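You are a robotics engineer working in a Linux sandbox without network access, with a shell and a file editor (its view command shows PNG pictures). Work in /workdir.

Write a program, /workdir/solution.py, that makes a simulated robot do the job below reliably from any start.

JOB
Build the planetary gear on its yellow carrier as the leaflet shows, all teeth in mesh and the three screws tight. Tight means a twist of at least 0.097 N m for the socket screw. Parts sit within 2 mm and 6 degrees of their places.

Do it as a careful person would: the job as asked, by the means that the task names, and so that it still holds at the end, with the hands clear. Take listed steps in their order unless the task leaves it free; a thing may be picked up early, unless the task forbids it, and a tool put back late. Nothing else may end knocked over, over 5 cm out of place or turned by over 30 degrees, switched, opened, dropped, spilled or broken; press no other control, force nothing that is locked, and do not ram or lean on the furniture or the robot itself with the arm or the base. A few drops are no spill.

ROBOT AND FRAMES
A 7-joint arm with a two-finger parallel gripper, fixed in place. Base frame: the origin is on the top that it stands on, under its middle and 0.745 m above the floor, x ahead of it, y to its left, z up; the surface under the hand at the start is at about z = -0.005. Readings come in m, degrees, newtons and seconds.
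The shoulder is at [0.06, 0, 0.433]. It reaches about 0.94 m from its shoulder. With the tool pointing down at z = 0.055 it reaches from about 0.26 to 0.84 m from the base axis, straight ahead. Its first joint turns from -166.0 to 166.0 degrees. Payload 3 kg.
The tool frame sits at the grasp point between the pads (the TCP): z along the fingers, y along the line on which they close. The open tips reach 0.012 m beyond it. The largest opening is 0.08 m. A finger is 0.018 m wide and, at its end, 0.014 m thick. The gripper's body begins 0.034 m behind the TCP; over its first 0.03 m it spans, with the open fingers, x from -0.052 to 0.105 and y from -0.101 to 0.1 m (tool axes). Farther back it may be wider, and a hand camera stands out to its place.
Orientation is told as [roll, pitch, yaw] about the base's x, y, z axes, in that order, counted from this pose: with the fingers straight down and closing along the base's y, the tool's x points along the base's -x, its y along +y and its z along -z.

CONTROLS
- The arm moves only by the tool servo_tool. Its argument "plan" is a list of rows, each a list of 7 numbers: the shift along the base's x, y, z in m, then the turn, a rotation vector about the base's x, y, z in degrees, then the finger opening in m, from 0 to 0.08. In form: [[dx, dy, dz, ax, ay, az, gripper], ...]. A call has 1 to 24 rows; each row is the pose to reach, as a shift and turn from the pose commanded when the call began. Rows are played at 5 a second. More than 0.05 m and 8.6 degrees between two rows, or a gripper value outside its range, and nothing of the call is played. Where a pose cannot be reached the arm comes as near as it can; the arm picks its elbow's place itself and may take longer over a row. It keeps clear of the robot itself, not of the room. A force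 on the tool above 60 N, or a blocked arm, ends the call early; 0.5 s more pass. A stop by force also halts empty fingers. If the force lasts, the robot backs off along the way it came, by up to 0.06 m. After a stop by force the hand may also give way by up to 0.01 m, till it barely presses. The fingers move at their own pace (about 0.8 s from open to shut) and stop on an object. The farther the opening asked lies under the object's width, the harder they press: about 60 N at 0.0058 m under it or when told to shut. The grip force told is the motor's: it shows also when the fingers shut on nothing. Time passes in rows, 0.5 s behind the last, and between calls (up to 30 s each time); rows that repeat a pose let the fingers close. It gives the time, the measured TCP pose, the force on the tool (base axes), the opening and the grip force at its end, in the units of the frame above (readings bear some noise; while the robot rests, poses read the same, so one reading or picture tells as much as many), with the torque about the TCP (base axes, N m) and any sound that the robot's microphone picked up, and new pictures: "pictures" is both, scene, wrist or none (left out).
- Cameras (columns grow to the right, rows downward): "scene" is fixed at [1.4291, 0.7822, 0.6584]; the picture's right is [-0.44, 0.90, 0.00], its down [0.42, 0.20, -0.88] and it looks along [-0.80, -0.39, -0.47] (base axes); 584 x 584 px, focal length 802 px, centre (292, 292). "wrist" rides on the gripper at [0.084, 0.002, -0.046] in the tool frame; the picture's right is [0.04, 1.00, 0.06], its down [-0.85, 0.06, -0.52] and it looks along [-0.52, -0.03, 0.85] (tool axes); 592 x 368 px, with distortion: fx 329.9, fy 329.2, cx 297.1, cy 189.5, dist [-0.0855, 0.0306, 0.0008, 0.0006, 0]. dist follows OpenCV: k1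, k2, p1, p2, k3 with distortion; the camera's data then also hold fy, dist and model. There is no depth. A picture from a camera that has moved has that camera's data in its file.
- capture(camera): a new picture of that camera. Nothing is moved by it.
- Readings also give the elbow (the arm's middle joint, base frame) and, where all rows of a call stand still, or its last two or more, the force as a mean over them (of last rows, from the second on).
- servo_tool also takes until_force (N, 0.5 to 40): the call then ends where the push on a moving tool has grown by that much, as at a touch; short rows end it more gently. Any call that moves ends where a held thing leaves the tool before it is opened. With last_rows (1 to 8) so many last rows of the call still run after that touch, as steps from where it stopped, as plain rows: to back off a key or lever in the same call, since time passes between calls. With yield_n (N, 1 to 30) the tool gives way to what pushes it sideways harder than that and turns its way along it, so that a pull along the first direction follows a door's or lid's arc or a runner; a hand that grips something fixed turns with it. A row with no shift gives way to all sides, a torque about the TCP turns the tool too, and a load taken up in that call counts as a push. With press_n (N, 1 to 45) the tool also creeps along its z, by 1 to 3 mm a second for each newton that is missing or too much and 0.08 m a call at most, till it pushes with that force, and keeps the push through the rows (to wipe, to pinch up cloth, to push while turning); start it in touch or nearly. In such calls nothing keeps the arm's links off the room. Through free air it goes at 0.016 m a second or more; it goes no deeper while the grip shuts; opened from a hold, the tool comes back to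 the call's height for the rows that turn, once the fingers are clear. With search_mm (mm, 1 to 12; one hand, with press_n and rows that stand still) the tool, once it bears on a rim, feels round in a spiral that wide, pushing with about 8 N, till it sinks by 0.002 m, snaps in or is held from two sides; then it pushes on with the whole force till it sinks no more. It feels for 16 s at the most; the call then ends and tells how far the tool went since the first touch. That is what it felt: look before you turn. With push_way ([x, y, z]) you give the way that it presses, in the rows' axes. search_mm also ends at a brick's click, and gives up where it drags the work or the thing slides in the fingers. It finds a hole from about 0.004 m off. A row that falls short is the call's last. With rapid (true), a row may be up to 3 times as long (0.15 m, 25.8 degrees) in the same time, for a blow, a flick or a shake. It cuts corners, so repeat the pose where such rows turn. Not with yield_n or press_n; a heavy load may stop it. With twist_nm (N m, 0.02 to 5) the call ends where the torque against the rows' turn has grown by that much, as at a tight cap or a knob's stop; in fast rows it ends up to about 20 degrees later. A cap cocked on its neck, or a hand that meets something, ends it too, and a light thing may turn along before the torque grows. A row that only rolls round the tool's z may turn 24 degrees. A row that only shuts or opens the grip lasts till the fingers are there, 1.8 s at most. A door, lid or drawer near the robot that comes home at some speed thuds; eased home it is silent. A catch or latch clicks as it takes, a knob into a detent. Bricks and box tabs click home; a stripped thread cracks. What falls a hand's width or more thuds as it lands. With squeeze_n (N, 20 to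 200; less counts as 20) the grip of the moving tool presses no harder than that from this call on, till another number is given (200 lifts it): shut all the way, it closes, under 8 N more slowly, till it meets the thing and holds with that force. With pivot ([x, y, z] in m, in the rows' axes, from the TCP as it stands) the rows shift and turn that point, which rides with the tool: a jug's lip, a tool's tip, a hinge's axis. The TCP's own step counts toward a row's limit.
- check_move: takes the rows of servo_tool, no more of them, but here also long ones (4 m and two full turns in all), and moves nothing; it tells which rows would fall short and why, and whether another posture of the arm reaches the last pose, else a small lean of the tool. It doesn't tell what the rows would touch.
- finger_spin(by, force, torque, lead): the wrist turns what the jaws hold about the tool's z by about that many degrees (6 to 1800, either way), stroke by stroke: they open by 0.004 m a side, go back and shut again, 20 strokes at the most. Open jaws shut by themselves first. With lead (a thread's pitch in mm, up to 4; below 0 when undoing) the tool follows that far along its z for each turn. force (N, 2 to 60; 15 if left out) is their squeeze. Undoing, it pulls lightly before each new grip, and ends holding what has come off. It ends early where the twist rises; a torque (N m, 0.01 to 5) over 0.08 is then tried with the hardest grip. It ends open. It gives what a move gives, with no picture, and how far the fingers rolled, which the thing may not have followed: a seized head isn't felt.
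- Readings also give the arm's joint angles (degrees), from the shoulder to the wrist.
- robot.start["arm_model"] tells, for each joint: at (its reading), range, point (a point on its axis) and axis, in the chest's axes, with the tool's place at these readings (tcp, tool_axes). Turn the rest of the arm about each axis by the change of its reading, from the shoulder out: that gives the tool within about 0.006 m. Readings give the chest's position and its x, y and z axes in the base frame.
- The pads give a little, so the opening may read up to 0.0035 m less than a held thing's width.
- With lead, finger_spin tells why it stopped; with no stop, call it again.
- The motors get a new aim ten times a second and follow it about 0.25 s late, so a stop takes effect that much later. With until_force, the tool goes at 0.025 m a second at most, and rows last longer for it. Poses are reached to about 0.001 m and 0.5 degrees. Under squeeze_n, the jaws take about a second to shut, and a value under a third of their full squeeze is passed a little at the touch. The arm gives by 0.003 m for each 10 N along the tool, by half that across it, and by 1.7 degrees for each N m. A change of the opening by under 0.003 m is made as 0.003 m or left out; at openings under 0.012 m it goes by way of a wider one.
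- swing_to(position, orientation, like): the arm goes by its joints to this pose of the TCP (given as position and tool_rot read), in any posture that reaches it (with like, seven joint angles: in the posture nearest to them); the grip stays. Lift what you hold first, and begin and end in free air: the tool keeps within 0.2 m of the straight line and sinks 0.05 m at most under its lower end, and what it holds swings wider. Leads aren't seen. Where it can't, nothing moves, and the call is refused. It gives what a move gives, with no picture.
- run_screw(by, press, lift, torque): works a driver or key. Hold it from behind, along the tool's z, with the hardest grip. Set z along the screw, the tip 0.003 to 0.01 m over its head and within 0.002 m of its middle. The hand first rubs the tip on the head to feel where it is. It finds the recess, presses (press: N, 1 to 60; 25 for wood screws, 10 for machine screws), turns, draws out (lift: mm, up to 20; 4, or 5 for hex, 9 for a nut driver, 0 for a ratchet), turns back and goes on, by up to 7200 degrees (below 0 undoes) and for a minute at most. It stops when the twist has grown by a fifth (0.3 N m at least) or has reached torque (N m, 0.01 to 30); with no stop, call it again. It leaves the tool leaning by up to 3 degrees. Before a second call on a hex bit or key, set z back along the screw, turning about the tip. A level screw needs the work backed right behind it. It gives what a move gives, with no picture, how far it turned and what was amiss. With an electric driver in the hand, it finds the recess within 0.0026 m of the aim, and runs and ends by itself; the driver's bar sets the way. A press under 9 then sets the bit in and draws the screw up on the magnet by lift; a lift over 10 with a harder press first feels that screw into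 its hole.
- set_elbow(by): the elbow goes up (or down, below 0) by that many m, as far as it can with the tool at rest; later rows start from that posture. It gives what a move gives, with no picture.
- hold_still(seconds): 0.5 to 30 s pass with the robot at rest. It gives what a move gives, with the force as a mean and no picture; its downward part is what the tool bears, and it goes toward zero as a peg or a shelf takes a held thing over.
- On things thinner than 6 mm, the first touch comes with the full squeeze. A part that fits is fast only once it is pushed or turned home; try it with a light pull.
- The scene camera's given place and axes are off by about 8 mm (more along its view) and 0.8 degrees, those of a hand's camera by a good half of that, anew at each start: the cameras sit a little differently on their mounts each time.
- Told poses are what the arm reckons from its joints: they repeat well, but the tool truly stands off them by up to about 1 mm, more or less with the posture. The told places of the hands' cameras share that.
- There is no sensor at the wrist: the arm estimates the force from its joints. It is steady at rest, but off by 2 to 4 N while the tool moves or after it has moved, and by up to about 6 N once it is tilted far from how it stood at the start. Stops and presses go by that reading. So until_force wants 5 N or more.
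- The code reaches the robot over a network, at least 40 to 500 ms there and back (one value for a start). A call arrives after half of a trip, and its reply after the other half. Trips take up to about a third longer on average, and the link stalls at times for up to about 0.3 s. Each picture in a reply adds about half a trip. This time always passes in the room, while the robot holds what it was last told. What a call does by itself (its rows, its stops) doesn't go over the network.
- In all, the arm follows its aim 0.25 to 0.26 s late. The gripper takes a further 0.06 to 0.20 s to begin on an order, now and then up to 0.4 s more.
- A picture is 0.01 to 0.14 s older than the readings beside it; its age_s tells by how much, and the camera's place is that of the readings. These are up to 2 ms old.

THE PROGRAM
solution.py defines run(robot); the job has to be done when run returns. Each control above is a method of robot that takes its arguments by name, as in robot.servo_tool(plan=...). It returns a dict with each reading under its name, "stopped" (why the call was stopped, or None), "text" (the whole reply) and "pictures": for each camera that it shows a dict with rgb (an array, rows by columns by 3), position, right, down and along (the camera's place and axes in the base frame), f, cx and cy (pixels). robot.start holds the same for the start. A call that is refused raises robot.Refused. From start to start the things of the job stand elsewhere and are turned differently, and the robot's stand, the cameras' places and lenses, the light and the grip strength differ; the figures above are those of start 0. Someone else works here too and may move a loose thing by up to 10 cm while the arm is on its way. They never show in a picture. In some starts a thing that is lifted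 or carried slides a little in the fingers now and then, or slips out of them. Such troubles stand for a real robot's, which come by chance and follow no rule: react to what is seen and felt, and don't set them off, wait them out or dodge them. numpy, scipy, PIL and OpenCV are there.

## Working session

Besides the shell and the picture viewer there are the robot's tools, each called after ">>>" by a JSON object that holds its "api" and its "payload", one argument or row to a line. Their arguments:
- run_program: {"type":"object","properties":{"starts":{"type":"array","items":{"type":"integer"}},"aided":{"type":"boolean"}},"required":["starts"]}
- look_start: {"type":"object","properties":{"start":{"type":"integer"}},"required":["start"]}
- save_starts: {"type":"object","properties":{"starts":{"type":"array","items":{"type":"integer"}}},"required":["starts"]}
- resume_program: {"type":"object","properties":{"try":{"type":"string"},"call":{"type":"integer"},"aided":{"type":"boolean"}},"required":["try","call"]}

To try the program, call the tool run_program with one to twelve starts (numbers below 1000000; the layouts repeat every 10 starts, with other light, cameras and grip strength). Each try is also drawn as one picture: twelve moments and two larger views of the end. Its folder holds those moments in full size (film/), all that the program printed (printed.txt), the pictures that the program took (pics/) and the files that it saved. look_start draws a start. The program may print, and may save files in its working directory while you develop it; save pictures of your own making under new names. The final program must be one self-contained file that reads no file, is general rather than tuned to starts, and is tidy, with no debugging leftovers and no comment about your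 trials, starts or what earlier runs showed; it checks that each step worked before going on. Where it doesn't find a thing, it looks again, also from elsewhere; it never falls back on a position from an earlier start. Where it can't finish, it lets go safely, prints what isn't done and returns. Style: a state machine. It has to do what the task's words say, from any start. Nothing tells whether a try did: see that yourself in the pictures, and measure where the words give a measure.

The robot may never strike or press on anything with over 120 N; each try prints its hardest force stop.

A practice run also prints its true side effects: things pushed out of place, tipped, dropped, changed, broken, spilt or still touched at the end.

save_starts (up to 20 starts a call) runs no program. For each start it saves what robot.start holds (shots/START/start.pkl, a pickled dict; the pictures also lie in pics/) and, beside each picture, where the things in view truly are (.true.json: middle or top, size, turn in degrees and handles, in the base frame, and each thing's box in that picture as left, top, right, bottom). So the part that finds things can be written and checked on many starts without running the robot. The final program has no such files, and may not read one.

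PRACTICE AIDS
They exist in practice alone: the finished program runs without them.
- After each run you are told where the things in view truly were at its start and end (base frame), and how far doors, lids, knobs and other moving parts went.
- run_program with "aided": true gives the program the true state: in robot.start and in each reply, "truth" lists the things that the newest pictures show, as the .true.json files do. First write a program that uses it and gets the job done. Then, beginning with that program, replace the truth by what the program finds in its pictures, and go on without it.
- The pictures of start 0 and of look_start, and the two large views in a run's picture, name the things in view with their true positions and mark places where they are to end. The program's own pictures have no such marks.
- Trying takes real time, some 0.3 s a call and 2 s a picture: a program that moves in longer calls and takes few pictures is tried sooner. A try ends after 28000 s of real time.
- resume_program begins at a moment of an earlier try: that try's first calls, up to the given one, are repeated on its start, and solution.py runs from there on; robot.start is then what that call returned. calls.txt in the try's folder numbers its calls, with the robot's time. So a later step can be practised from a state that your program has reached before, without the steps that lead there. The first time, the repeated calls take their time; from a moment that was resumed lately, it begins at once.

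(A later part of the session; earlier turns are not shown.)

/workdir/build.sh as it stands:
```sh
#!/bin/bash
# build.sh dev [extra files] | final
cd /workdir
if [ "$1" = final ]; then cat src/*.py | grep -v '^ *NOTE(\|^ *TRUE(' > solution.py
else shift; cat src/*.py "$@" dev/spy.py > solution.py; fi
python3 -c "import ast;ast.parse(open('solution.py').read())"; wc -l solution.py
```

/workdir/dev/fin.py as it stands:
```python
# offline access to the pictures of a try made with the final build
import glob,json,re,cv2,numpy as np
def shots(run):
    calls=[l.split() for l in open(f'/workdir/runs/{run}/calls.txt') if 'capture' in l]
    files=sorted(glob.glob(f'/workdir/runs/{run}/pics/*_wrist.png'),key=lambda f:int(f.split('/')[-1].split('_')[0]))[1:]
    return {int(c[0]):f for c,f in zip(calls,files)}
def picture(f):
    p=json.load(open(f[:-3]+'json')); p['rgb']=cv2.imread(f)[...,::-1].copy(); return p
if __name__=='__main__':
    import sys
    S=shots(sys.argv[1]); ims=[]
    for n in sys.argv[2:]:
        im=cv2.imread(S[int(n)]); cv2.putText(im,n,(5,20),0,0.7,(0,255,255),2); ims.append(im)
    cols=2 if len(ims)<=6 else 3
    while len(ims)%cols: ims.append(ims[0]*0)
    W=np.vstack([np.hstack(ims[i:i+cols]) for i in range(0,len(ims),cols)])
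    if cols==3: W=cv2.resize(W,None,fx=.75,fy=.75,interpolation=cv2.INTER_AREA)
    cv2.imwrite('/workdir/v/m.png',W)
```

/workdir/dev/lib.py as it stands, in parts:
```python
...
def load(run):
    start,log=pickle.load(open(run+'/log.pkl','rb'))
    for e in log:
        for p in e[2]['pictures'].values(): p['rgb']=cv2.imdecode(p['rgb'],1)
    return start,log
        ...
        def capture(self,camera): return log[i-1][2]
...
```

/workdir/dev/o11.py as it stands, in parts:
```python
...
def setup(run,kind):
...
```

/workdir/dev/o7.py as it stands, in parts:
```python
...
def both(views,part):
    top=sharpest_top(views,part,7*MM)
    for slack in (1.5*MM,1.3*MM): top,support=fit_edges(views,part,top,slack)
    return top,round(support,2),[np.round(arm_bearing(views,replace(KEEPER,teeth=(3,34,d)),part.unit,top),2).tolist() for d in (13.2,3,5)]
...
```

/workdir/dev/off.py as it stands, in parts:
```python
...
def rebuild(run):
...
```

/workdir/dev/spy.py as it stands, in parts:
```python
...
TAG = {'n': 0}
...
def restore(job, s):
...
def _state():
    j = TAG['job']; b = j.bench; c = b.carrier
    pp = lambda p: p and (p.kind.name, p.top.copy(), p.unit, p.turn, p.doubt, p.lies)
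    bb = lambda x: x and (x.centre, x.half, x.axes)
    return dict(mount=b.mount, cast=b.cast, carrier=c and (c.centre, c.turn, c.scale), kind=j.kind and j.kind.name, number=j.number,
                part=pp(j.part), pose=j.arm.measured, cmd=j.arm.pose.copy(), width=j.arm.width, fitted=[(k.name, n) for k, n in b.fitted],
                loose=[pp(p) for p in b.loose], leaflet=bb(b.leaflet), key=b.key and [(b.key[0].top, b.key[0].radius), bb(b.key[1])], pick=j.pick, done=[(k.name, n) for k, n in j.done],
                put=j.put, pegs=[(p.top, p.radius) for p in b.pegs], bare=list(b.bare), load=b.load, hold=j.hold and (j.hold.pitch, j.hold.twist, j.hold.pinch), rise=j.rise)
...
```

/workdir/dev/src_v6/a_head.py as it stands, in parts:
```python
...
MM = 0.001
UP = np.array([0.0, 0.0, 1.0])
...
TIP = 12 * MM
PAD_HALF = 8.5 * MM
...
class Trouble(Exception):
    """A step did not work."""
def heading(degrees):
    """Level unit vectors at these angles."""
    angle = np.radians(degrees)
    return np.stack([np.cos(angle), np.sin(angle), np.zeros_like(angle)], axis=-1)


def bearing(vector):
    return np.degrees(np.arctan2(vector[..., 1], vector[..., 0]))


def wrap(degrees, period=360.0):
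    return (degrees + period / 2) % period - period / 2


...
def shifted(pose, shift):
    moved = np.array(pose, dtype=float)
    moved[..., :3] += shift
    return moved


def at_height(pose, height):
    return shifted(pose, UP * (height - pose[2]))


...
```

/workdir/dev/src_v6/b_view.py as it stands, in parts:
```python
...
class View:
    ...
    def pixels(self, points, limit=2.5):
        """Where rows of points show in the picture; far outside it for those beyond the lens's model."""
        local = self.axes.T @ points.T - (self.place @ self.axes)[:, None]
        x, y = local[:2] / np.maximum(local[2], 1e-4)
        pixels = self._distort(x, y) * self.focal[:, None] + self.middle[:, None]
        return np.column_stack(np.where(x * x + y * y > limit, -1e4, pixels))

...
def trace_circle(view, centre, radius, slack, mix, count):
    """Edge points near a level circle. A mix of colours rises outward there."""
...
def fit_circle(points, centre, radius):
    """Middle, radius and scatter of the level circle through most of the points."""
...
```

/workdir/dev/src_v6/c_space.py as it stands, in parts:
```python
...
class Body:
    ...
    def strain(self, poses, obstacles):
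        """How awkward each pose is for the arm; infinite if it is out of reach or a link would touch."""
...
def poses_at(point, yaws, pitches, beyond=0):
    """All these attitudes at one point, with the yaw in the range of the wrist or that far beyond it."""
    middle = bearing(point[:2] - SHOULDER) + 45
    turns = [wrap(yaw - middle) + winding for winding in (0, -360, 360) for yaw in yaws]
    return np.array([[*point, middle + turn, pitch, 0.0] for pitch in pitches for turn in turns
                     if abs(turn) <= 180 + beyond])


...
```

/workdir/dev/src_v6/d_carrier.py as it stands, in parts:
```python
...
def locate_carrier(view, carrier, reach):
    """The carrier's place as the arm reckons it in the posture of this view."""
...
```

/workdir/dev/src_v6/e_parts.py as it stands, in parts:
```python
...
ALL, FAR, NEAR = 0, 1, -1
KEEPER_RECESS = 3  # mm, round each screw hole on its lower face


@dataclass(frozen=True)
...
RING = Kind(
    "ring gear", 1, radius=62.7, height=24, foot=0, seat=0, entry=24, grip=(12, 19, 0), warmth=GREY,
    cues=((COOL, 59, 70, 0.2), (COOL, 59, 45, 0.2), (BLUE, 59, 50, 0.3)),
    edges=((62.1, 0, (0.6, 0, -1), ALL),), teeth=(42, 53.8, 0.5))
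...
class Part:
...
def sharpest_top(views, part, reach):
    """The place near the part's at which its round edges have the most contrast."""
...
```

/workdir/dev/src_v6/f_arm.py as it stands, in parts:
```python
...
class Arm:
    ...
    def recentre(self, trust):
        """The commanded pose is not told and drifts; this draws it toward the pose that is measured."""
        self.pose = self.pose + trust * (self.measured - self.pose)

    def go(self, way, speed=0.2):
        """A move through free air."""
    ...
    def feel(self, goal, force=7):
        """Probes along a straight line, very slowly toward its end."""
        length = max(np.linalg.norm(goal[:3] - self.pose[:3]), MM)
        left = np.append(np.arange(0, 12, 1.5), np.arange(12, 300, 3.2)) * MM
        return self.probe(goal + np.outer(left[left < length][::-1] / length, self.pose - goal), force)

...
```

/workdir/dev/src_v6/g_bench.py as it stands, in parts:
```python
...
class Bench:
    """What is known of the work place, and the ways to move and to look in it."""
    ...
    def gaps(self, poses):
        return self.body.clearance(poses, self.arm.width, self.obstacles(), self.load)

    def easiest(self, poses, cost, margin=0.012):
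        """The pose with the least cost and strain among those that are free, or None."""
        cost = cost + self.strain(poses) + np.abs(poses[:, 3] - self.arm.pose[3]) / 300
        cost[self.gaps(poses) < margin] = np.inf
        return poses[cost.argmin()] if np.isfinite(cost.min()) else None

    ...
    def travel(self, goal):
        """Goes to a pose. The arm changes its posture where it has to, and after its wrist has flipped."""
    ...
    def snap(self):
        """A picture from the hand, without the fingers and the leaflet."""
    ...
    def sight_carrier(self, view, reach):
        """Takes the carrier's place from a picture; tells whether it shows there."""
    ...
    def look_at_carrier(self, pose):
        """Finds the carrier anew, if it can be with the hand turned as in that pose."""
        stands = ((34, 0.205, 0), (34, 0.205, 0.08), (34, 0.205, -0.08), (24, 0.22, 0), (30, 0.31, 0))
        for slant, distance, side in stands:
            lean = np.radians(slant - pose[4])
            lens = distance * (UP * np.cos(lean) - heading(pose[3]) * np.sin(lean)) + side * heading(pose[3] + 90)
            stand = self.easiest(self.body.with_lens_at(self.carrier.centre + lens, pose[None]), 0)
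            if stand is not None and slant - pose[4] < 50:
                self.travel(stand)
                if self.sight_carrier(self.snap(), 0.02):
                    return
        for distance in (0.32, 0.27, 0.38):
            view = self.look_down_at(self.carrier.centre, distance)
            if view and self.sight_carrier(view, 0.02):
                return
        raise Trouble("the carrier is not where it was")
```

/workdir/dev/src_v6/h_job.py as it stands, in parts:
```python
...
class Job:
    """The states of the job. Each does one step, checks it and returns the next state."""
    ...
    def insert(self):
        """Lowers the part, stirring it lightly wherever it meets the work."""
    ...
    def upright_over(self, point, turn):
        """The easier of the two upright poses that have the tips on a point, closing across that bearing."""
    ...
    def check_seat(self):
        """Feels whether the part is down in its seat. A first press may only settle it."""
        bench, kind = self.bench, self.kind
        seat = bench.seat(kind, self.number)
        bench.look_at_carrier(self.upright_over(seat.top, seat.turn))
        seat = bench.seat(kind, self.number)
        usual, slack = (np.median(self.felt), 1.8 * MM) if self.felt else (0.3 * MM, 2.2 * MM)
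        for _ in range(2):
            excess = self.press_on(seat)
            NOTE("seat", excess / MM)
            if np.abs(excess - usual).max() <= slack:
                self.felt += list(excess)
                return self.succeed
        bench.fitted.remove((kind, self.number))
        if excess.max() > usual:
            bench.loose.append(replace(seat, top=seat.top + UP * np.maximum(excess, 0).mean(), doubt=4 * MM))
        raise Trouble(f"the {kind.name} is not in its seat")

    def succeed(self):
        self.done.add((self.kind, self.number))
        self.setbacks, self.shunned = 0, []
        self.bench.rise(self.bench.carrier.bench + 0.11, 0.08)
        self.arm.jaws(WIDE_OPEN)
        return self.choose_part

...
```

```bash
cd /workdir && sed -n 110,280p src/e_parts.py; cat dev/lib.py
```

```text
        return self.on_axis(self.kind.height)

    def on_axis(self, depth):
        return self.top - (self.kind.lying_axes(self.turn) if self.lies else UP) * depth * self.unit

    def facing(self, pose):
        """1 if the hand's yaw is the bearing of the end that it holds, -1 if it is the opposite."""
        return 1 if abs(wrap(pose[3] - self.turn, 120)) < 30 else -1

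    def righted(self, pose):
        """From a pose that holds the part as it is, the one that holds it upright with its top in place."""
        return tipped(pose, -self.kind.lean * self.lies * self.facing(pose), self.top)

    def on_heel(self, pose):
        """Likewise, but with the part only as far up as it takes to settle on its base."""
        (radius, lean), side = self.kind.heel, self.facing(pose)
        heel = self.top + (side * heading(pose[3]) * radius - UP * self.kind.height) * self.unit
        return tipped(self.righted(pose), side * lean, heel)

    def skin(self, pose):
        """Points round the part, and below it where it may slide to, in the axes of the tool that holds it."""
        kind = self.kind
        lean = Rotation.from_rotvec(heading(self.turn + 90) * kind.lean * self.lies, degrees=True)
        rim = lean.apply(spokes(12)) * kind.radius * self.unit - pose[:3]
        return np.vstack([rim + self.top, rim + self.on_axis(kind.height + kind.grip[1])]) @ tool_axes(pose)

    def shape(self):
        kind, top, unit = self.kind, self.top, self.unit
        if self.lies and kind is KEEPER:
            return [Post(self.base, kind.radius * unit)]
        if self.lies:
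            return [Post(self.on_axis(depth) + UP * radius * unit, radius * unit) for radius, depth in kind.profile]
        if kind is SUN:
            return [Post(top, 8 * unit), Post(top - UP * 42.5 * unit, kind.radius * unit)]
        if kind is KEEPER:
            return [Post(top, 16 * unit), Post(top - UP * 13.2 * unit, kind.radius * unit)]
        return [Post(top, kind.radius * unit, 50 * unit if kind is RING else -1.0)]


def likeness(view, kind, unit, tops):
    """How much each place looks like the top of such a part, from 0 to 1."""
    alive = np.arange(len(tops))

    def ring(circle):
        radius, depth = np.append(circle, 0)[:2]
        return view.colours(tops[alive] + (spokes(12)[:, None] * radius - UP * depth) * unit)

    def mean(values):
        return np.nansum(values, axis=0) / np.maximum(np.isfinite(values).sum(axis=0), 8)

    warmth = -mean(ring(kind.cues[0][1]) @ COOL)
    score = np.clip(1 + np.minimum(warmth - kind.warmth[0], kind.warmth[1] - warmth) / 0.25, 0, 1)
    for mix, first, second, enough in kind.cues:
        alive = np.flatnonzero(score > 0.1)
        score[alive] *= mean(np.clip(mixed(ring(first) - ring(second), mix) / enough, -0.5, 1))
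    return score * (score > 0.1)


def search(views, kind, unit, centre, reach):
    """Likely tops of such parts on the level of a point, as (score, point), the best first."""
    total, weight = 0.0, 0.0
    for view in views:
        plan = Plan(view, centre, reach, 1.25 * MM)
        window = (int(2 * kind.radius * unit / plan.step) + 7,) * 2
        seen = cv2.blur(np.isfinite(plan.colours[..., 0]).astype(np.float32), window)
        spread = cv2.morphologyEx(cv2.patchNaNs(plan.colours), cv2.MORPH_GRADIENT, np.ones(window))
        shown = seen > 0.6
        busy = shown & (np.maximum.reduce(cv2.split(spread)) > 0.4)
        score, worth = np.zeros((2, *seen.shape), np.float32)
        batches = np.array_split(plan.points[busy], busy.sum() // BATCH + 1)
        score[busy] = np.concatenate([likeness(view, kind, unit, tops) for tops in batches])
        sight = view.place - plan.points[shown]
        worth[shown] = seen[shown] ** 4 * (0.4 * sight[:, 2] / (sight ** 2).sum(axis=1)) ** 2
        total, weight = total + worth * cv2.dilate(score, np.ones((3, 3))), weight + worth
    return plan.peaks(cv2.GaussianBlur(total / (weight + 0.1), (0, 0), 0.7), 0.2, kind.radius * unit, 40)


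def sharpest_top(views, part, reach):
    """The place near the part's at which its round edges have the most contrast."""
    ticks = np.arange(-reach, reach + 0.1 * MM, 0.5 * MM)
    heights = np.linspace(-2, 2, 2 * round(2.5 * part.doubt / MM) + 1) * part.doubt
    shifts = np.stack(np.meshgrid(ticks, ticks, heights), axis=-1).reshape(-1, 3)
    score = -0.01 * np.abs(shifts[:, 2] / part.doubt)
    for view in views:
        for radius, depth, mix, side in part.kind.edges:
            ways = spokes(32)[side * spokes(32) @ (part.top - view.place) >= 0, None]
            rim = part.top + shifts + (ways * radius - UP * depth) * part.unit
            change = mixed(view.colours(rim + ways * 0.7 * MM) - view.colours(rim - ways * 0.7 * MM), mix)
            score = score + np.tanh(np.nan_to_num(change) / 0.5).mean(axis=0)
    return part.top + shifts[score.argmax()]


def fit_edges(views, part, top, slack):
    """The top that suits the edge points near a guess, and the least share of a circle that agrees in a view.

    The arm reckons a little differently in each posture, so the first view may give way sideways to the second.
    """
    parallax = views[0].to_height(top, 1.0) - views[1].to_height(top, 1.0)
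    traces = []
    for view, give in zip(views, (heading(bearing(parallax) + 90), 0)):
        for radius, depth, mix, side in part.kind.edges:
            centre = top - UP * depth * part.unit
            points = trace_circle(view, centre, radius * part.unit, slack, mix, 72)
            away = np.cos(np.radians(bearing(points - centre) - bearing(points - view.place)))
            traces.append((view, give, points[side * away >= 0], radius * part.unit, depth * part.unit))

    def misses(values):
        return [apart(view.to_height(points, values[2] - depth) + give * values[4], values) - radius - values[3]
                for view, give, points, radius, depth in traces]

    def robust_misses(values):
        off = np.concatenate(misses(values)) / (0.2 * MM)
        doubts = [2 * (values[2] - part.top[2]) / part.doubt, values[3] / (0.04 * MM), values[4] / (0.25 * MM)]
        return np.append(np.sign(off) * np.sqrt(np.log1p(off ** 2)), doubts)

    fit = least_squares(robust_misses, np.append(top, (0, 0)), x_scale=MM)
    hits = np.reshape([(np.abs(miss) < 0.35 * MM).sum() for miss in misses(fit.x)], (len(views), -1))
    return fit.x[:3], hits.sum(axis=1).min() / 72


def measure(views, part, reach):
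    """The part where its round edges lie in two close views, or None if it is not there."""
    if part.lies:
        part = replace(part, top=part.base, lies=False)
    kind, unit, top = part.kind, part.unit, sharpest_top(views, part, reach)
    for slack in (1.5 * MM, 1.3 * MM):
        top, support = fit_edges(views, part, top, slack)
    alike = max(likeness(view, kind, unit, top[None])[0] for view in views)
    found, clarity = (with_arms_seen if kind is KEEPER else with_teeth_seen)(views, replace(part, top=top))
    NOTE("measure", kind.name, top, "moved", (top - part.top) / MM, "alike", round(alike, 2), "support", round(support, 2), round(found.turn, 1), round(clarity, 2), "FLIPPED" * found.lies)
    known = clarity > 0.3 if kind.teeth[0] else alike * support > 0.22
    if support < 0.35 or not known or abs(top[2] - part.top[2]) > 2.5 * part.doubt:
        return None
    return found


def with_arms_seen(views, part):
    """The keeper turned as its screw holes show, upside down if they lie high, and how clearly they show."""
    _, radius, depth = part.kind.teeth
    angles = np.arange(0, 120, 0.2)

    def clarity(level, mix):
        holes = part.on_axis(level) + heading(angles + [[0], [120], [240]]) * radius * part.unit
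        inner, outer = (holes + spokes(16)[:, None, None] * size * part.unit for size in (2.9, 4.5))
        contrast = np.concatenate([mixed(view.colours(outer) - view.colours(inner), mix) for view in views])
        return ndimage.gaussian_filter1d(np.nan_to_num(contrast).mean(axis=(0, 1)), 3, mode="wrap") / 0.5

    score, upturned = clarity(depth, BLUE), clarity(KEEPER_RECESS, (BLUE, COOL))
    if upturned.max() > score.max():
        part, score = replace(part, top=part.base, lies=True), upturned
    return replace(part, turn=angles[score.argmax()]), score.max()


def with_teeth_seen(views, part):
    """The part turned as its teeth show, and how clearly they show, from 0 to 1."""
    count, radius, depth = part.kind.teeth
    if not count:
        return replace(part, turn=0.0), 1.0
    angles = np.arange(0, 360, 0.5)
    circles = part.on_axis(depth) + heading(angles) * (radius + np.linspace(-1, 1, 5))[:, None, None] * part.unit
    wave, power = 0, 1e-9
    for view in views:
        shade = view.colours(circles).mean(axis=0) @ BLUE
        seen = np.isfinite(shade)
        shade = np.nan_to_num(shade)
        trend, cover = ndimage.uniform_filter1d([shade, seen], len(angles) // count, mode="wrap")
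        ripple = (shade - trend) * (cover > 0.999)
        wave, power = wave + ripple @ np.exp(1j * count * np.radians(angles)), power + np.abs(ripple).sum()
    return replace(part, turn=np.angle(wave, deg=True) / count), abs(wave) / power
import glob,pickle,json,sys,os
_ns=globals()
for _f in sorted(glob.glob('/workdir/src/*.py')): exec(compile(open(_f).read(),_f,'exec'),_ns)
from PIL import Image
np.set_printoptions(precision=4,suppress=True,linewidth=170)
import warnings; warnings.simplefilter('ignore')
def load(run):
    start,log=pickle.load(open(run+'/log.pkl','rb'))
    for e in log:
        for p in e[2]['pictures'].values(): p['rgb']=cv2.imdecode(p['rgb'],1)
    return start,log
def truth(i): return json.load(open(f'/workdir/shots/{i%10}/pics/000_scene.true.json'))['things']
def show(colours): return np.clip(np.exp(np.nan_to_num(colours))-12,0,255).astype(np.uint8)
def grid(ims,cols,out='/workdir/v/m.png'):
    h=max(i.shape[0] for i in ims);w=max(i.shape[1] for i in ims)
    W=np.zeros((h*((len(ims)+cols-1)//cols),w*cols,3),np.uint8)
    for j,i in enumerate(ims): W[j//cols*h:j//cols*h+i.shape[0],j%cols*w:j%cols*w+i.shape[1]]=i
    Image.fromarray(W).save(out)
def survey_of(k,tags=('survey',)):
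    mount,car,cast=pickle.load(open('/workdir/dev/cache.pkl','rb'))[k]
    start,log=load(f'/workdir/runs/006_start{k}')
    views=[]
    for e in log:
        if e[0]=='capture' and e[4]['k'] in tags:
            v=View(e[2]['pictures']['wrist']); v.remount(mount); v.cast=cast.astype(np.float32)
            pose=np.array([*last['position'],*last['tool_rot'][::-1]])
            for side in (1,-1): v.blank(finger_points(last['opening'],side,2)@tool_axes(pose).T+pose[:3])
            views.append(v)
        if 'position' in e[2]: last=e[2]
    return views,Carrier(*car),start
exec(open('/workdir/dev/spy.py').read(),_ns)
def NOTE(*a): print(*a)
def job_at(start,log,i):
    # i: index (1-based) of a capture call
    last=next(e[2] for e in log[:i][::-1] if 'position' in e[2])
    class R:
        Refused=Exception
        def capture(self,camera): return log[i-1][2]
    R.start=start
    j=Job(R()); s=log[i-1][4]; restore(j,s); j.arm.reading=last; j.arm.pose=s['pose']
    return j
def caps(log,name): return [i for i,e in enumerate(log,1) if e[0]=='capture' and name in e[3]]
def view_at(start,log,i): return job_at(start,log,i).bench.snap()
def crop(v,kind,u,top,size=240):
    R=min(kind.radius,70)*u*1.25+0.003
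    p=Plan(v,top,R,2*R/size); im=show(p.colours).copy()
    px=lambda q:tuple(((v.to_height(q,top[2])[:2]-top[:2]+R)/p.step*16).round().astype(int).tolist())
    for radius,depth,mix,side in kind.edges:
        c=top-UP*depth*u
        for q in c+spokes(24)*radius*u: cv2.circle(im,px(q),8,(0,255,255),-1,shift=4)
        pts=trace_circle(v,c,radius*u,1.4*MM,mix,72)
        away=np.cos(np.radians(bearing(pts-c)-bearing(pts-v.place)))
        for q in pts[side*away>=0]: cv2.circle(im,px(q),12,(255,0,0),-1,shift=4)
    return im
def mcase(case):
    views=[]
    for r,s in case[1]:
        p=dict(r['pictures']['wrist']); p['rgb']=cv2.imdecode(p['rgb'],1); v=View(p); v.remount(s['mount']); v.cast=s['cast']
        for side in (1,-1): v.blank(finger_points(s['width'],side,1.5)@tool_axes(s['pose']).T+s['pose'][:3])
        views.append(v)
    k=next(k for k in ORDER if k.name==s['part'][0])
    return views,Part(k,*s['part'][1:4])
def survey(f):
    s,L=pickle.load(open(f,'rb')); views=[]
    for r,t in L:
        p=dict(r['pictures']['wrist']); p['rgb']=cv2.imdecode(p['rgb'],1); v=View(p); v.remount(s['mount']); v.cast=s['cast']
        for side in (1,-1): v.blank(finger_points(t['width'],side,1.5)@tool_axes(t['pose']).T+t['pose'][:3])
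        v.blank(Box(*s['leaflet']).lattice()); v.blank(ROBOT_BODY[0].lattice()); views.append(v)
    return views,Carrier(*s['carrier']),s
```

```bash
cd /workdir/dev && cat > ro.py <<'E'
from off import *
def NOTE(*a): pass
import lib; lib.NOTE=NOTE
for n in sys.argv[1:]:
    run=n if '_' in n else f'065_start{n}'
    j,K,view,pose=rebuild(run); b=j.bench; u=b.unit; c=b.carrier; out=[]
    for k in K[len(K)//2-10:]:
        v=view(k)
        d=np.linalg.norm(v.place-c.centre)
        px=v.pixels(c.centre[None])[0]
        if not(0.17<d<0.34 and 120<px[0]<470 and 60<px[1]<300): continue
        f=locate_carrier(v,c,0.03)
        if not f: continue
        c=replace(f,centre=at_height(f.centre,c.centre[2]))
        top=f.centre+UP*24*u
        pts=trace_circle(v,top,62.1*u,3*MM,None,120)
        if len(pts)<60: continue
        m,r,s=fit_circle(pts,top,62.1*u)
        pts=trace_circle(v,m,62.1*u,1.5*MM,None,120)
        if len(pts)<60: continue
        m,r,s=fit_circle(pts,m,62.1*u)
        if abs(r/u-62.2)<0.6 and s<0.35*MM: out.append('%d:(%.1f,%.1f)'%(k,*((m-top)[:2]/MM)))
    print(run,'scale %.3f'%c.scale,' '.join(out),flush=True)
E
(python3 ro.py 117 110 111 112 113 > /tmp/ro1 2>&1 &) ; python3 ro.py 114 115 116 118 119 > /tmp/ro2 2>&1; sleep 5; cat /tmp/ro1 /tmp/ro2
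```

```text
065_start117 scale 1.025 516:(1.5,0.8) 526:(1.5,0.9) 550:(1.5,1.1) 560:(1.6,1.1) 584:(1.7,1.1) 594:(1.6,0.9) 622:(1.6,1.5) 634:(1.5,1.2) 656:(1.5,1.1) 666:(1.5,1.2) 754:(1.6,1.1) 764:(1.7,1.1) 879:(2.3,1.1) 889:(2.1,0.9)
065_start110 scale 1.052 537:(0.3,0.2) 571:(0.5,0.1) 581:(0.3,0.2) 605:(1.1,0.2) 615:(0.3,0.2) 639:(0.2,-0.1) 649:(0.9,0.0) 674:(1.0,0.3) 684:(0.1,-0.2) 707:(0.2,-0.1) 717:(0.2,-0.2) 810:(0.6,0.4) 820:(0.3,0.2) 920:(1.1,0.1) 930:(0.9,0.0)
065_start111 scale 1.025 706:(-0.9,-0.2) 756:(-0.3,-0.8) 803:(-0.4,-0.5) 816:(-0.4,-0.9) 819:(-0.3,-0.5) 841:(-0.3,-1.0) 914:(-0.4,-1.0) 1007:(-0.5,-1.0) 1031:(-0.5,-1.0) 1041:(-1.0,-0.7) 1065:(-0.3,-1.5) 1075:(-0.4,-0.7) 1118:(-0.9,-1.3) 1146:(-0.4,-0.8) 1156:(-0.5,-0.9) 1241:(-0.1,-0.8) 1251:(-0.4,-0.8) 1341:(0.1,-0.9) 1351:(0.2,-0.5)
065_start112 scale 1.030 667:(-0.7,0.0) 703:(-1.1,0.2) 713:(-0.7,-0.0) 739:(-0.8,-0.3) 749:(-0.7,0.3) 776:(-0.3,1.1) 787:(-0.6,0.8) 820:(-0.8,0.7) 830:(-0.4,0.5) 875:(-1.2,1.0) 885:(-0.6,0.7) 973:(-0.7,0.6) 983:(-0.7,0.2) 1072:(-0.6,0.6) 1075:(-0.9,0.6) 1085:(-1.0,0.2)
065_start113 scale 0.934 486:(-0.4,-0.0) 521:(-0.2,0.5) 536:(-0.3,0.4) 561:(-0.3,0.4) 576:(-0.4,-0.1) 601:(-0.3,0.6) 612:(-0.8,0.3) 637:(-0.8,0.2) 647:(-0.3,0.3) 670:(0.1,0.5) 680:(-0.3,0.4) 767:(-0.4,0.2) 777:(-0.4,-0.1) 872:(-0.4,0.6) 882:(-0.9,0.2)
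065_start114 scale 0.932 533:(0.5,-0.3) 564:(0.4,-0.1) 610:(0.3,-0.2) 620:(0.6,-0.6) 644:(0.6,0.3) 654:(0.1,-0.6) 679:(-0.4,-0.0) 689:(0.3,0.0) 714:(0.3,-0.2) 724:(0.5,-0.1) 817:(0.2,-0.1) 945:(0.8,-0.2)
065_start115 scale 0.953 449:(1.4,3.4) 488:(-4.0,-0.5) 498:(-0.5,-1.8) 532:(-0.0,-2.1) 542:(-0.3,-1.7) 603:(0.3,-1.4) 631:(0.4,-1.5) 641:(0.3,-2.0) 666:(-0.2,-1.8) 676:(-0.2,-1.6) 698:(0.3,-0.9) 708:(-0.3,-1.6) 805:(0.3,-1.4) 907:(0.1,-1.8)
065_start116 scale 0.940 587:(-0.3,0.6) 621:(-0.8,0.5) 636:(-0.2,0.7) 660:(-0.7,0.8) 670:(-0.2,0.3) 706:(-0.6,0.3) 741:(-0.3,0.7) 765:(-0.2,0.7) 775:(-0.3,0.7) 873:(-0.2,0.2) 975:(-0.6,0.1)
065_start118 scale 0.960 487:(-1.6,0.3) 521:(-1.0,-0.2) 531:(-1.4,0.2) 555:(-1.2,0.3) 565:(-0.8,0.3) 589:(-0.8,0.3) 599:(-0.9,-0.2) 624:(-0.9,-0.2) 634:(-1.6,0.1) 656:(-1.2,0.5) 684:(-1.6,0.1) 770:(-1.0,0.3) 783:(-1.0,0.3) 865:(-1.5,0.1) 868:(-0.7,0.7) 878:(-1.3,-0.2)
065_start119 scale 0.934 526:(-0.3,0.6) 560:(-0.9,0.7) 570:(-0.1,0.8) 597:(-0.2,1.0) 607:(-0.3,0.4) 631:(-0.3,0.9) 641:(-0.6,1.0) 659:(-0.4,1.1) 673:(-0.7,0.9) 683:(-0.3,0.6) 722:(-0.2,0.8) 725:(-0.5,1.0) 735:(-0.1,0.8) 820:(-0.6,1.0) 823:(-0.3,1.0) 833:(-0.3,0.4) 923:(-0.6,1.1) 926:(-0.6,1.0) 936:(-0.6,1.1)
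```

```bash
cd /workdir/dev && cat > ro2.py <<'E'
from off import *
import lib
def NOTE(*a): pass
lib.NOTE=NOTE
def ring_offset(view, carrier, mix):
    unit = carrier.scale*MM
    seat = Part(RING, carrier.centre + UP*RING.height*unit, unit, doubt=0.01*MM)
    radius = RING.edges[0][0]*unit
    top = sharpest_top([view], seat, 3*MM)
    rim = trace_circle(view, top, radius, 1.5*MM, mix, 120)
    if len(rim)<10: return None
    m,r,s = fit_circle(rim, top, radius)
    return (*((m-seat.top)[:2]/MM), r/unit, s/MM, len(rim), *((top-seat.top)[:2]/MM))
first=dict(zip(range(110,120),(530,700,660,480,530,495,580,520,485,520)))
res=[]
for n in sys.argv[2:]:
    run=f'065_start{n}'
    j,K,view,pose=rebuild(run); b=j.bench; c=b.carrier
    for k in K:
        if k<first[int(n)]: continue
        v=view(k); d=np.linalg.norm(v.place-c.centre); px=v.pixels(c.centre[None])[0]; p=pose(k)
        if not(0.17<d<0.34 and 120<px[0]<470 and 60<px[1]<300 and abs(p[4])<2): continue
        f=locate_carrier(v,c,0.03)
        if not f: print(n,k,'no carrier'); continue
        c=replace(f,centre=at_height(f.centre,c.centre[2]))
        s=f.centre-v.place
        res.append((int(n),k,*(s[:2]/-s[2]),*ring_offset(v,f,RING.edges[0][2])))
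np.save(sys.argv[1],np.array(res))
E
(python3 ro2.py /tmp/r1.npy 117 110 111 112 113 > /tmp/ro1 2>&1 &) ; python3 ro2.py /tmp/r2.npy 114 115 116 118 119 > /tmp/ro2 2>&1; sleep 8; cat /tmp/ro1 /tmp/ro2; python3 - <<'E'
import numpy as np
np.set_printoptions(precision=2,suppress=True,linewidth=170)
R=np.vstack([np.load('/tmp/r1.npy'),np.load('/tmp/r2.npy')])
for n in range(110,120):
    r=R[R[:,0]==n]
    for name,cols in (('fit',[4,5]),('sharp',[9,10])):
        A=np.column_stack([np.tile(np.eye(2),(len(r),1)),r[:,2:4].ravel()]); y=r[:,cols].ravel()
        x=np.linalg.lstsq(A,y,rcond=None)[0]
        print(n,name,len(r),x,'res max %.2f'%np.abs(A@x-y).max(), *( ['R',r[:,6].min().round(2),r[:,6].max().round(2),'scatter',r[:,7].max().round(2),'n',r[:,8].min()] if name=='fit' else []))
E
```

```text
110 fit 11 [ 0.39  0.18 -0.44] res max 0.35 R 62.23 62.53 scatter 0.29 n 116.0
110 sharp 11 [ 0.36  0.11 -1.06] res max 0.50
111 fit 9 [-0.58 -0.95 -0.46] res max 0.68 R 61.87 62.55 scatter 0.21 n 65.0
111 sharp 9 [-0.48 -0.91 -1.06] res max 0.67
112 fit 11 [-0.84  0.31 -0.6 ] res max 0.59 R 62.24 62.56 scatter 0.25 n 77.0
112 sharp 11 [-0.86  0.39 -1.36] res max 0.68
113 fit 9 [-0.52  0.26 -0.49] res max 0.30 R 62.21 62.51 scatter 0.2 n 96.0
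113 sharp 9 [-0.59  0.28 -1.34] res max 0.17
114 fit 9 [ 0.44 -0.33 -0.8 ] res max 0.45 R 62.18 62.47 scatter 0.21 n 83.0
114 sharp 9 [ 0.47 -0.18 -1.72] res max 0.42
115 fit 9 [ 0.06 -1.38 -0.87] res max 0.40 R 62.34 62.51 scatter 0.21 n 87.0
115 sharp 9 [ 0.14 -1.3  -1.74] res max 0.49
116 fit 10 [-0.42  0.55 -0.58] res max 0.46 R 62.21 62.57 scatter 0.22 n 83.0
116 sharp 10 [-0.45  0.64 -1.34] res max 0.50
117 fit 10 [ 1.69  0.96 -0.34] res max 0.30 R 62.37 62.52 scatter 0.18 n 115.0
117 sharp 10 [ 1.77  0.85 -0.92] res max 0.64
118 fit 13 [-1.06  0.3  -0.61] res max 0.41 R 62.36 62.64 scatter 0.17 n 101.0
118 sharp 13 [-1.12  0.38 -1.43] res max 0.52
119 fit 10 [-0.44  0.73 -0.51] res max 0.45 R 62.28 62.61 scatter 0.25 n 73.0
119 sharp 10 [-0.47  0.93 -1.55] res max 0.52
```

```bash
cd /workdir && cat dev/ed.py dev/o11.py | head -60; python3 - <<'E'
import re
def sub(f,a,b):
    s=open(f).read(); assert s.count(a)==1,(f,a,s.count(a)); open(f,'w').write(s.replace(a,b))
sub('src/e_parts.py','''KEEPER_RECESS = 3  # mm, round each screw hole on its lower face
''','''KEEPER_RECESS = 3  # mm, round each screw hole on its lower face
RING_CHAMFER = 0.6  # mm
''')
sub('src/e_parts.py','''def with_arms_seen(views, part):''','''def ring_offset(view, carrier):
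    """How far the ring lies off the middle of the carrier, in a picture of both."""
    centre, unit = (locate_carrier(view, carrier, 0.02) or carrier).centre, carrier.scale * MM
    seat = Part(RING, centre + UP * (RING.height - RING_CHAMFER) * unit, unit, doubt=0.01 * MM)
    radius, _, mix, _ = RING.edges[0]
    top = sharpest_top([view], seat, 3 * MM)
    rim = trace_circle(view, top, radius * unit, 1.5 * MM, mix, 120)
    return (fit_circle(rim, top, radius * unit)[0] if len(rim) >= 60 else top) - seat.top


def with_arms_seen(views, part):''')
sub('src/g_bench.py','''        """Finds the carrier anew, if it can be with the hand turned as in that pose."""''','''        """Finds the carrier anew, if it can be with the hand turned as in that pose; gives the picture."""''')
sub('src/g_bench.py','''                self.travel(stand)
                if self.sight_carrier(self.snap(), 0.02):
                    return
''','''                self.travel(stand)
                view = self.snap()
                if self.sight_carrier(view, 0.02):
                    return view
''')
sub('src/g_bench.py','''            if view and self.sight_carrier(view, 0.02):
                return
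''','''            if view and self.sight_carrier(view, 0.02):
                return view
''')
sub('src/h_job.py','''                self.felt += list(excess)
                return self.succeed
''','''                self.felt += list(excess)
                return self.centre_ring if kind is RING else self.succeed
''')
sub('src/h_job.py','''    def succeed(self):
''','''    def nudge_ring(self, aim, deeper):
        """Pushes the ring's wall to its place with the side of the shut fingers; tells which way it pushed."""
        arm, bench, seat, run_up = self.arm, self.bench, self.bench.seat(RING, 0), 7 * MM
        poses = poses_at(seat.top + UP * (TIP - 10 * MM), aim + np.arange(-70, 71, 10), [0])
        poses = shifted(poses, -heading(poses[:, 3]) * (RING.radius * seat.unit + PAD_HALF + run_up))
        start = bench.easiest(poses, (wrap(poses[:, 3] - aim) / 20) ** 2, 4 * MM)
        if start is None:
            return np.zeros(3)
        over = shifted(start, UP * 25 * MM)
        bench.travel(over)
        if not arm.feel(start):
            arm.recentre(0.7)
            arm.feel(shifted(start, heading(start[3]) * (run_up + deeper)), 15)
        NOTE("nudged", aim, start[3], deeper / MM, ((arm.measured - start)[:3] @ heading(start[3]) - run_up) / MM, arm.reading["contact_force"], arm.reading["stopped"])
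        arm.go([at_height(start, arm.pose[2]), over], 0.06)
        return heading(start[3])

    def centre_ring(self):
        """The ring has play on the planets; it is nudged until it is seen in the middle of the carrier."""
        bench, seat = self.bench, self.bench.seat(RING, 0)
        pushed, deeper = np.zeros(3), 0.0
        for allowed in (0.9 * MM, 1.1 * MM, 1.3 * MM, 1.9 * MM):
            view = bench.look_at_carrier(self.upright_over(seat.top, seat.turn))
            off = ring_offset(view, bench.carrier)
            NOTE("ring", off / MM)
            if np.linalg.norm(off) < allowed:
                return self.succeed
            deeper = np.clip(deeper - off @ pushed, -1.5 * MM, 1.5 * MM)
            pushed = self.nudge_ring(bearing(-off), deeper)
        raise Trouble("the ring does not lie in the middle")

    def succeed(self):
''')
E
```

```text
def sub(f,a,b,n=1):
    f='/workdir/'+(f if '/' in f else 'src/'+f); s=open(f).read(); assert s.count(a)>=1,(f,a)
    assert n==0 or s.count(a)==1,('many',a)
    open(f,'w').write(s.replace(a,b))
def cut(f,a,b,new):
    f='/workdir/src/'+f; s=open(f).read(); i=s.index(a); j=s.index(b,i) if b else len(s)
    open(f,'w').write(s[:i]+new+s[j:])
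from off import *
import time,lib
def setup(run,kind):
    j,K,view,pose=rebuild(run); b=j.bench; n=run.split('start')[1]
    T=json.load(open(f'/workdir/shots/{n}/pics/000_scene.true.json'))['things']; KK={k.name:k for k in ORDER}
    i=ORDER.index(kind); b.fitted=[(k,m) for k in ORDER[:i] for m in range(k.count)]
    for t in T:
        k=KK.get(t['name'])
        if not k: continue
        c=np.array(t['centre'])
        if ORDER.index(k)>i: b.loose.append(Part(k,at_height(c,b.carrier.bench+(k.foot+k.height)*b.unit),b.unit))
        else:
            p=Part(k,at_height(c,b.carrier.bench+(k.foot+k.height)*b.unit),b.unit); b.loose.append(p); b.vacate(p)
    j.kind,j.number=kind,0
    return j,K,view,pose
def tell(j,part):
    t=time.time(); c,h,p=j.plan_grasp(part); out=[round(part.turn),round(c,1),h and (h.pitch,h.twist,h.pinch)]
    if h:
        j.part,j.hold,j.pick=part,h,p; out+=[p.round(3),j.resting_poses()[1].round(3)]
    print(*out,'%.0fs'%(time.time()-t))
if __name__=='__main__':
    lib.NOTE=lambda *a:None
    j=setup('060_start102',SUN)[0]; b=j.bench
    for mid,turn in (((.191,.135),138.),*[((.247,.289),t) for t in range(0,360,60)]):
        tell(j,Part(SUN,np.array([*mid,.005])+SUN.lying_axes(turn)*31.25*b.unit,b.unit,turn,lies=True))
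    j=setup('060_start108',KEEPER)[0]; b=j.bench
    for mid,turn in (((.3683,.2478),111.4),((.3683,.2478),50.),((.638,.198),0.),((.638,.198),60.)):
        tell(j,Part(KEEPER,np.array([*mid,b.carrier.bench]),b.unit,turn,lies=True))
```

```bash
cd /workdir && grep capture runs/065_start117/calls.txt | awk '$1>400 && $1<560{printf "%s ",$1}'; cd dev; python3 fin.py 065_start117 $(grep capture ../runs/065_start117/calls.txt | awk '$1>440 && $1<520{printf "%s ",$1}')
```

```text
404 414 425 428 438 448 457 460 471 482 503 506 516 526 537 540 550 
```

View /workdir/v/m.png

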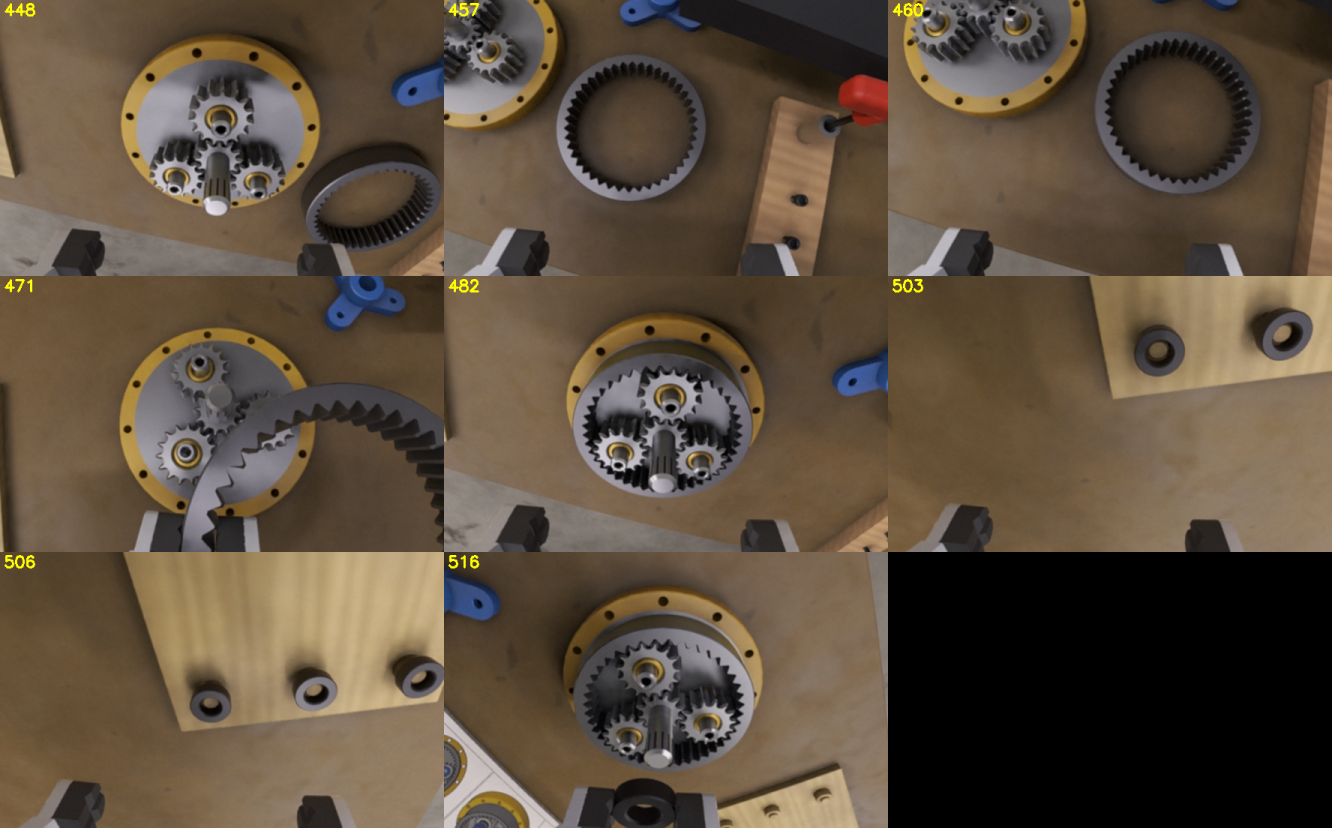

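```bash
cd /workdir/dev && cat > mkres3.py <<'E'
from o11 import *
run,call='065_start117',482
j,K,view,pose=setup(run,RING); b=j.bench
j.done=set(b.fitted); b.fitted.append((RING,0)); lib.TAG['job']=j; j.arm.pose=pose(call)
p=j.arm.pose; p[3]=poses_at(p[:3],[p[3]],[0])[0,3]
print(p,b.carrier,[x.kind.name for x in b.loose])
print(ring_offset(view(call),b.carrier)/MM)
j.arm.reading=dict(j.arm.reading,opening=0.0)
seat=b.seat(RING,0)
poses=poses_at(seat.top+UP*(TIP-10*MM),np.arange(0,360,15),[0]); poses=shifted(poses,-heading(poses[:,3])*(RING.radius*seat.unit+PAD_HALF+7*MM))
print(poses[:,3],b.gaps(poses)/MM,b.strain(poses))
pickle.dump({run:(lib._state(),j.robot.start,'check_seat')},open('res3.pkl','wb'))
E
python3 mkres3.py
cat > res3.py <<'E'


import pickle as _p
_ALL = _p.load(open('/workdir/dev/res3.pkl', 'rb'))
_b = Bench.__init__
def _bi(self, robot):
    global _S, _ST, _STATE, _LAST
    _LAST = robot.hold_still(seconds=0.5)
    _S, _ST, _STATE = min(_ALL.values(), key=lambda v: np.linalg.norm(v[0]['cmd'][:3] - _LAST['position']))
    robot.start = _ST
    _b(self, robot)
Bench.__init__ = _bi
def _first(self):
    restore(self, _S)
    j = _LAST["joint angles"]
    self.arm.reading, self.arm.pose, self.arm.opening = _LAST, np.array([0, 0, 0, j[0] + j[2] - j[4] - j[6], 0, 0]), min(_LAST['opening'], 0.08)
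    self.arm.pose = self.arm.measured
    return getattr(self, _STATE)
Job.find_carrier = _first
_AIMS = [30, 120, 200, 290]
def _next(self):
    r = self.robot.capture(camera='wrist')
    t = {x['name']: x['centre'] for x in r['truth']}
    NOTE('true', t.get('ring gear'), t.get('planet carrier'), t.get('sun gear'))
    if not _AIMS:
        return self.stand_clear
    NOTE('--- displace')
    self.nudge_ring(_AIMS.pop(0), 2.2 * MM)
    return self.centre_ring
Job.succeed = _next
Job.recover = lambda self: self.stand_clear
E
cd .. && ./build.sh dev dev/res3.py
```

```text
[  0.3408   0.2546   0.1354 113.2812   0.2088  -0.0746] Carrier(centre=array([0.3256, 0.2747, 0.0135]), turn=-71.07783108767268, scale=1.0251236256019531) ['spacer collar', 'spacer collar', 'spacer collar', 'keeper plate']
[ 1.6029  0.6318 -0.02  ]
[  0.  15.  30.  45.  60.  75.  90. 105. 120. 135. 150. 165. 180. 195. 210. 225. 240. 255. 270. -75. -60. -45. -30. -15.] [ 6.4455 -8.0528 -6.6428  6.4455  6.4455  6.4455  6.4455  6.4455  6.4455  6.4455  6.4455  6.4455  6.4455  6.4455  6.4455  6.4455  6.4455  6.4455  6.4455  6.4455  6.4455
  6.4455  6.4455  6.4455] [0.0288 0.0953 0.1669 0.1998 0.174  0.1051 0.0353 0.0025 0.     0.     0.     0.     0.     0.     0.     0.     0.0172 0.5723 0.8458 0.8536 0.7859 0.0348 0.     0.001 ]
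2166 solution.py
```

>>> {"api": "resume_program", "payload": {
  "try": "065_start117",
  "call": 482,
  "aided": true
}}

```text
start 117: the program ran to its end; ended at 998 s after 124 calls; force stops 0; side effects: none; picture: runs/067_start117/film.png
truly, at the start (base frame, m): thrust washer middle [0.536, 0.384, 0.013], turned -21.0 degrees; thrust washer middle [0.543, 0.323, 0.013], turned -3.0 degrees; thrust washer middle [0.551, 0.261, 0.013], turned -155.0 degrees; needle bearing middle [0.596, 0.372, 0.012], turned 162.0 degrees; needle bearing middle [0.603, 0.342, 0.012], turned -102.0 degrees; needle bearing middle [0.6, 0.282, 0.012], turned -35.0 degrees; planet gear middle [0.659, 0.399, 0.012], turned -38.0 degrees; planet gear middle [0.667, 0.338, 0.012], turned -55.0 degrees; planet gear middle [0.657, 0.265, 0.012], turned 85.0 degrees; spacer collar middle [0.721, 0.407, 0.015], turned -173.0 degrees; spacer collar middle [0.729, 0.345, 0.015], turned -173.0 degrees; spacer collar middle [0.736, 0.284, 0.015], turned -173.0 degrees; thrust button middle [0.507, 0.174, -0.003], turned -161.0 degrees; sun gear middle [0.643, 0.175, 0.025], turned 175.0 degrees; ring gear middle [0.158, 0.294, 0.005], turned 149.0 degrees; keeper plate middle [0.181, 0.149, 0.004], turned -165.0 degrees
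truly, at the end (base frame, m): needle bearing middle [0.346, 0.302, 0.028], turned 165.0 degrees; needle bearing middle [0.289, 0.282, 0.028], turned -99.0 degrees; needle bearing middle [0.335, 0.243, 0.028], turned -35.0 degrees; planet gear middle [0.346, 0.302, 0.028], turned -48.0 degrees; planet gear middle [0.29, 0.282, 0.028], turned -94.0 degrees; planet gear middle [0.335, 0.244, 0.028], turned 96.0 degrees; spacer collar middle [0.721, 0.407, 0.015], turned -173.0 degrees; spacer collar middle [0.729, 0.345, 0.015], turned -173.0 degrees; spacer collar middle [0.736, 0.284, 0.015], turned -173.0 degrees; sun gear middle [0.324, 0.276, 0.05], turned 171.0 degrees; ring gear middle [0.323, 0.276, 0.026], turned 131.0 degrees; keeper plate middle [0.181, 0.149, 0.004], turned -165.0 degrees; socket screw middle [-0.004, 0.374, 0.013], turned -26.0 degrees; socket screw middle [0.0, 0.339, 0.013], turned -132.0 degrees; socket screw middle [0.003, 0.304, 0.013], turned -49.0 degrees; planet carrier middle [0.323, 0.276, 0.022], turned -160.0 degrees
Not done, because None: 1 x ring gear not fitted; 3 x spacer collar not fitted; 1 x keeper plate not fitted; 3 x socket screw not tight
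```

```bash
cd /workdir; grep -v "stock \| key \|elbow\|row 1'\|would fall" runs/067_start117/notes.txt | cut -c1-190 | head -80
```

```text
4 carrier 0.02 0 (array([-1.805, 1.089, -0.1277]), 0.8871)
19 seat [0.7664 0.6664 0.3664]
22 carrier 0.02 0 (array([-0.1094, 0.2131, -0.2683]), -0.0057)
22 ring [ 1.668 0.9361 -0.02 ]
26 nudged -150.7 209.3 0.0 -0.1583 [0.5, 4.0, 0.9] None
30 carrier 0.02 0 (array([-0.2908, 0.0384, -0.046 ]), 0.0225)
30 ring [-0.1771 -0.0047 -0.02 ]
31 true [0.323, 0.276, 0.026] None [0.324, 0.275, 0.05]
31 --- displace
35 nudged 30 40.0 2.2 1.021 [-3.7, -1.2, 0.4] None
39 carrier 0.02 0 (array([ 0.2081, -0.0577, -0.2569]), -0.0247)
39 ring [ 1.372 0.931 -0.02 ]
43 nudged -145.8 214.2 0.0 -0.2002 [1.7, 1.8, 0.2] None
47 carrier 0.02 0 (array([-0.1812, -0.13 , -0.1005]), 0.015)
47 ring [ 0.223 0.0028 -0.02 ]
48 true [0.323, 0.276, 0.026] None [0.324, 0.275, 0.05]
48 --- displace
52 nudged 120 120 2.2 0.9351 [2.0, -4.0, 1.8] None
56 carrier 0.02 0 (array([ 0.0262, 0.14 , -0.0541]), -0.0334)
56 ring [-0.6326 1.209 -0.02 ]
60 nudged -62.38 -52.38 0.0 -0.6735 [-2.9, 2.9, 0.7] None
64 carrier 0.02 0 (array([ 0.275 , -0.1891, -0.2043]), -0.0193)
64 ring [ 0.263 0.1096 -0.02 ]
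65 true [0.323, 0.276, 0.026] None [0.324, 0.275, 0.05]
65 --- displace
69 nudged 200 200 2.2 1.771 [3.5, 2.7, 1.1] None
73 carrier 0.02 0 (array([ 0.0615, 0.006 , -0.0407]), 0.0435)
73 ring [-1.752 -0.4373 -0.02 ]
77 nudged 14.02 4.016 0.0 -0.2246 [-2.5, 0.5, 1.4] None
81 carrier 0.02 0 (array([ 0.0035, 0.1147, -0.1444]), -0.0176)
81 ring [ 0.8371 -0.4194 -0.02 ]
82 true [0.324, 0.276, 0.026] None [0.324, 0.276, 0.05]
82 --- displace
87 nudged 290 -70.0 2.2 1 [-2.8, 5.0, 0.7] None
108 swing [ 161.8 11.1 -102.8 151.2 19.8 32.8 111.9] [ 42.53 -24.29 0.0064 155 0.0239 49.28 -71.58] True 0.03 0.03
112 carrier 0.02 0 (array([-0.0796, -0.0109, 0.0337]), 0.0423)
112 ring [ 1.279 -1.487 -0.02 ]
116 nudged 130.7 130.7 0.0 -0.3471 [0.1, -0.8, 1.5] None
120 carrier 0.02 0 (array([-0.2813, -0.1164, -0.1555]), -0.0347)
120 ring [ 0.2302 -0.0148 -0.02 ]
121 true [0.323, 0.276, 0.026] None [0.324, 0.276, 0.05]
124 cpu 3 124
```

```bash
cd /workdir && python3 - <<'E'
import sys; sys.path.insert(0,'dev')
from ed import *
sub('h_job.py','(wrap(poses[:, 3] - aim) / 20) ** 2','(wrap(poses[:, 3] - aim) / 45) ** 2')
E
cat > dev/rec.py <<'E'
# where a final-build try surveyed again (runs of captures with few calls between)
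import sys
for run in sys.argv[1:]:
    L=[l.split() for l in open(f'/workdir/runs/{run}/calls.txt')]
    K=[int(l[0]) for l in L if 'capture' in l]; chk=[int(l[0]) for l in L if 'check_move' in l]
    groups=[[K[0]]]
    for a,b in zip(K,K[1:]):
        moves=sum(1 for l in L if l[0].isdigit() and a<int(l[0])<b and 'servo_tool' in l)
        if moves<=3 and any(a<c<b for c in chk): groups[-1].append(b)
        else: groups.append([b])
    print(run,[(K[max(K.index(g[0])-4,0):K.index(g[0])],g[0],g[-1]) for g in groups[1:] if len(g)>=7])
E
python3 dev/rec.py $(for s in $(seq 110 119); do echo 065_start$s; done)
```

```text
065_start110 [([405, 415, 426, 429], 441, 483)]
065_start111 [([202, 213, 224, 227], 239, 295), ([551, 562, 583, 586], 602, 696), ([687, 690, 693, 696], 706, 793), ([793, 803, 816, 819], 841, 904)]
065_start112 [([129, 139, 150, 153], 168, 221), ([478, 490, 494, 497], 525, 572)]
065_start113 []
065_start114 [([523, 533, 545, 548], 564, 600)]
065_start115 []
065_start116 [([219, 222, 232, 247], 266, 317)]
065_start117 []
065_start118 []
065_start119 [([425, 428, 438, 448], 457, 505)]
```

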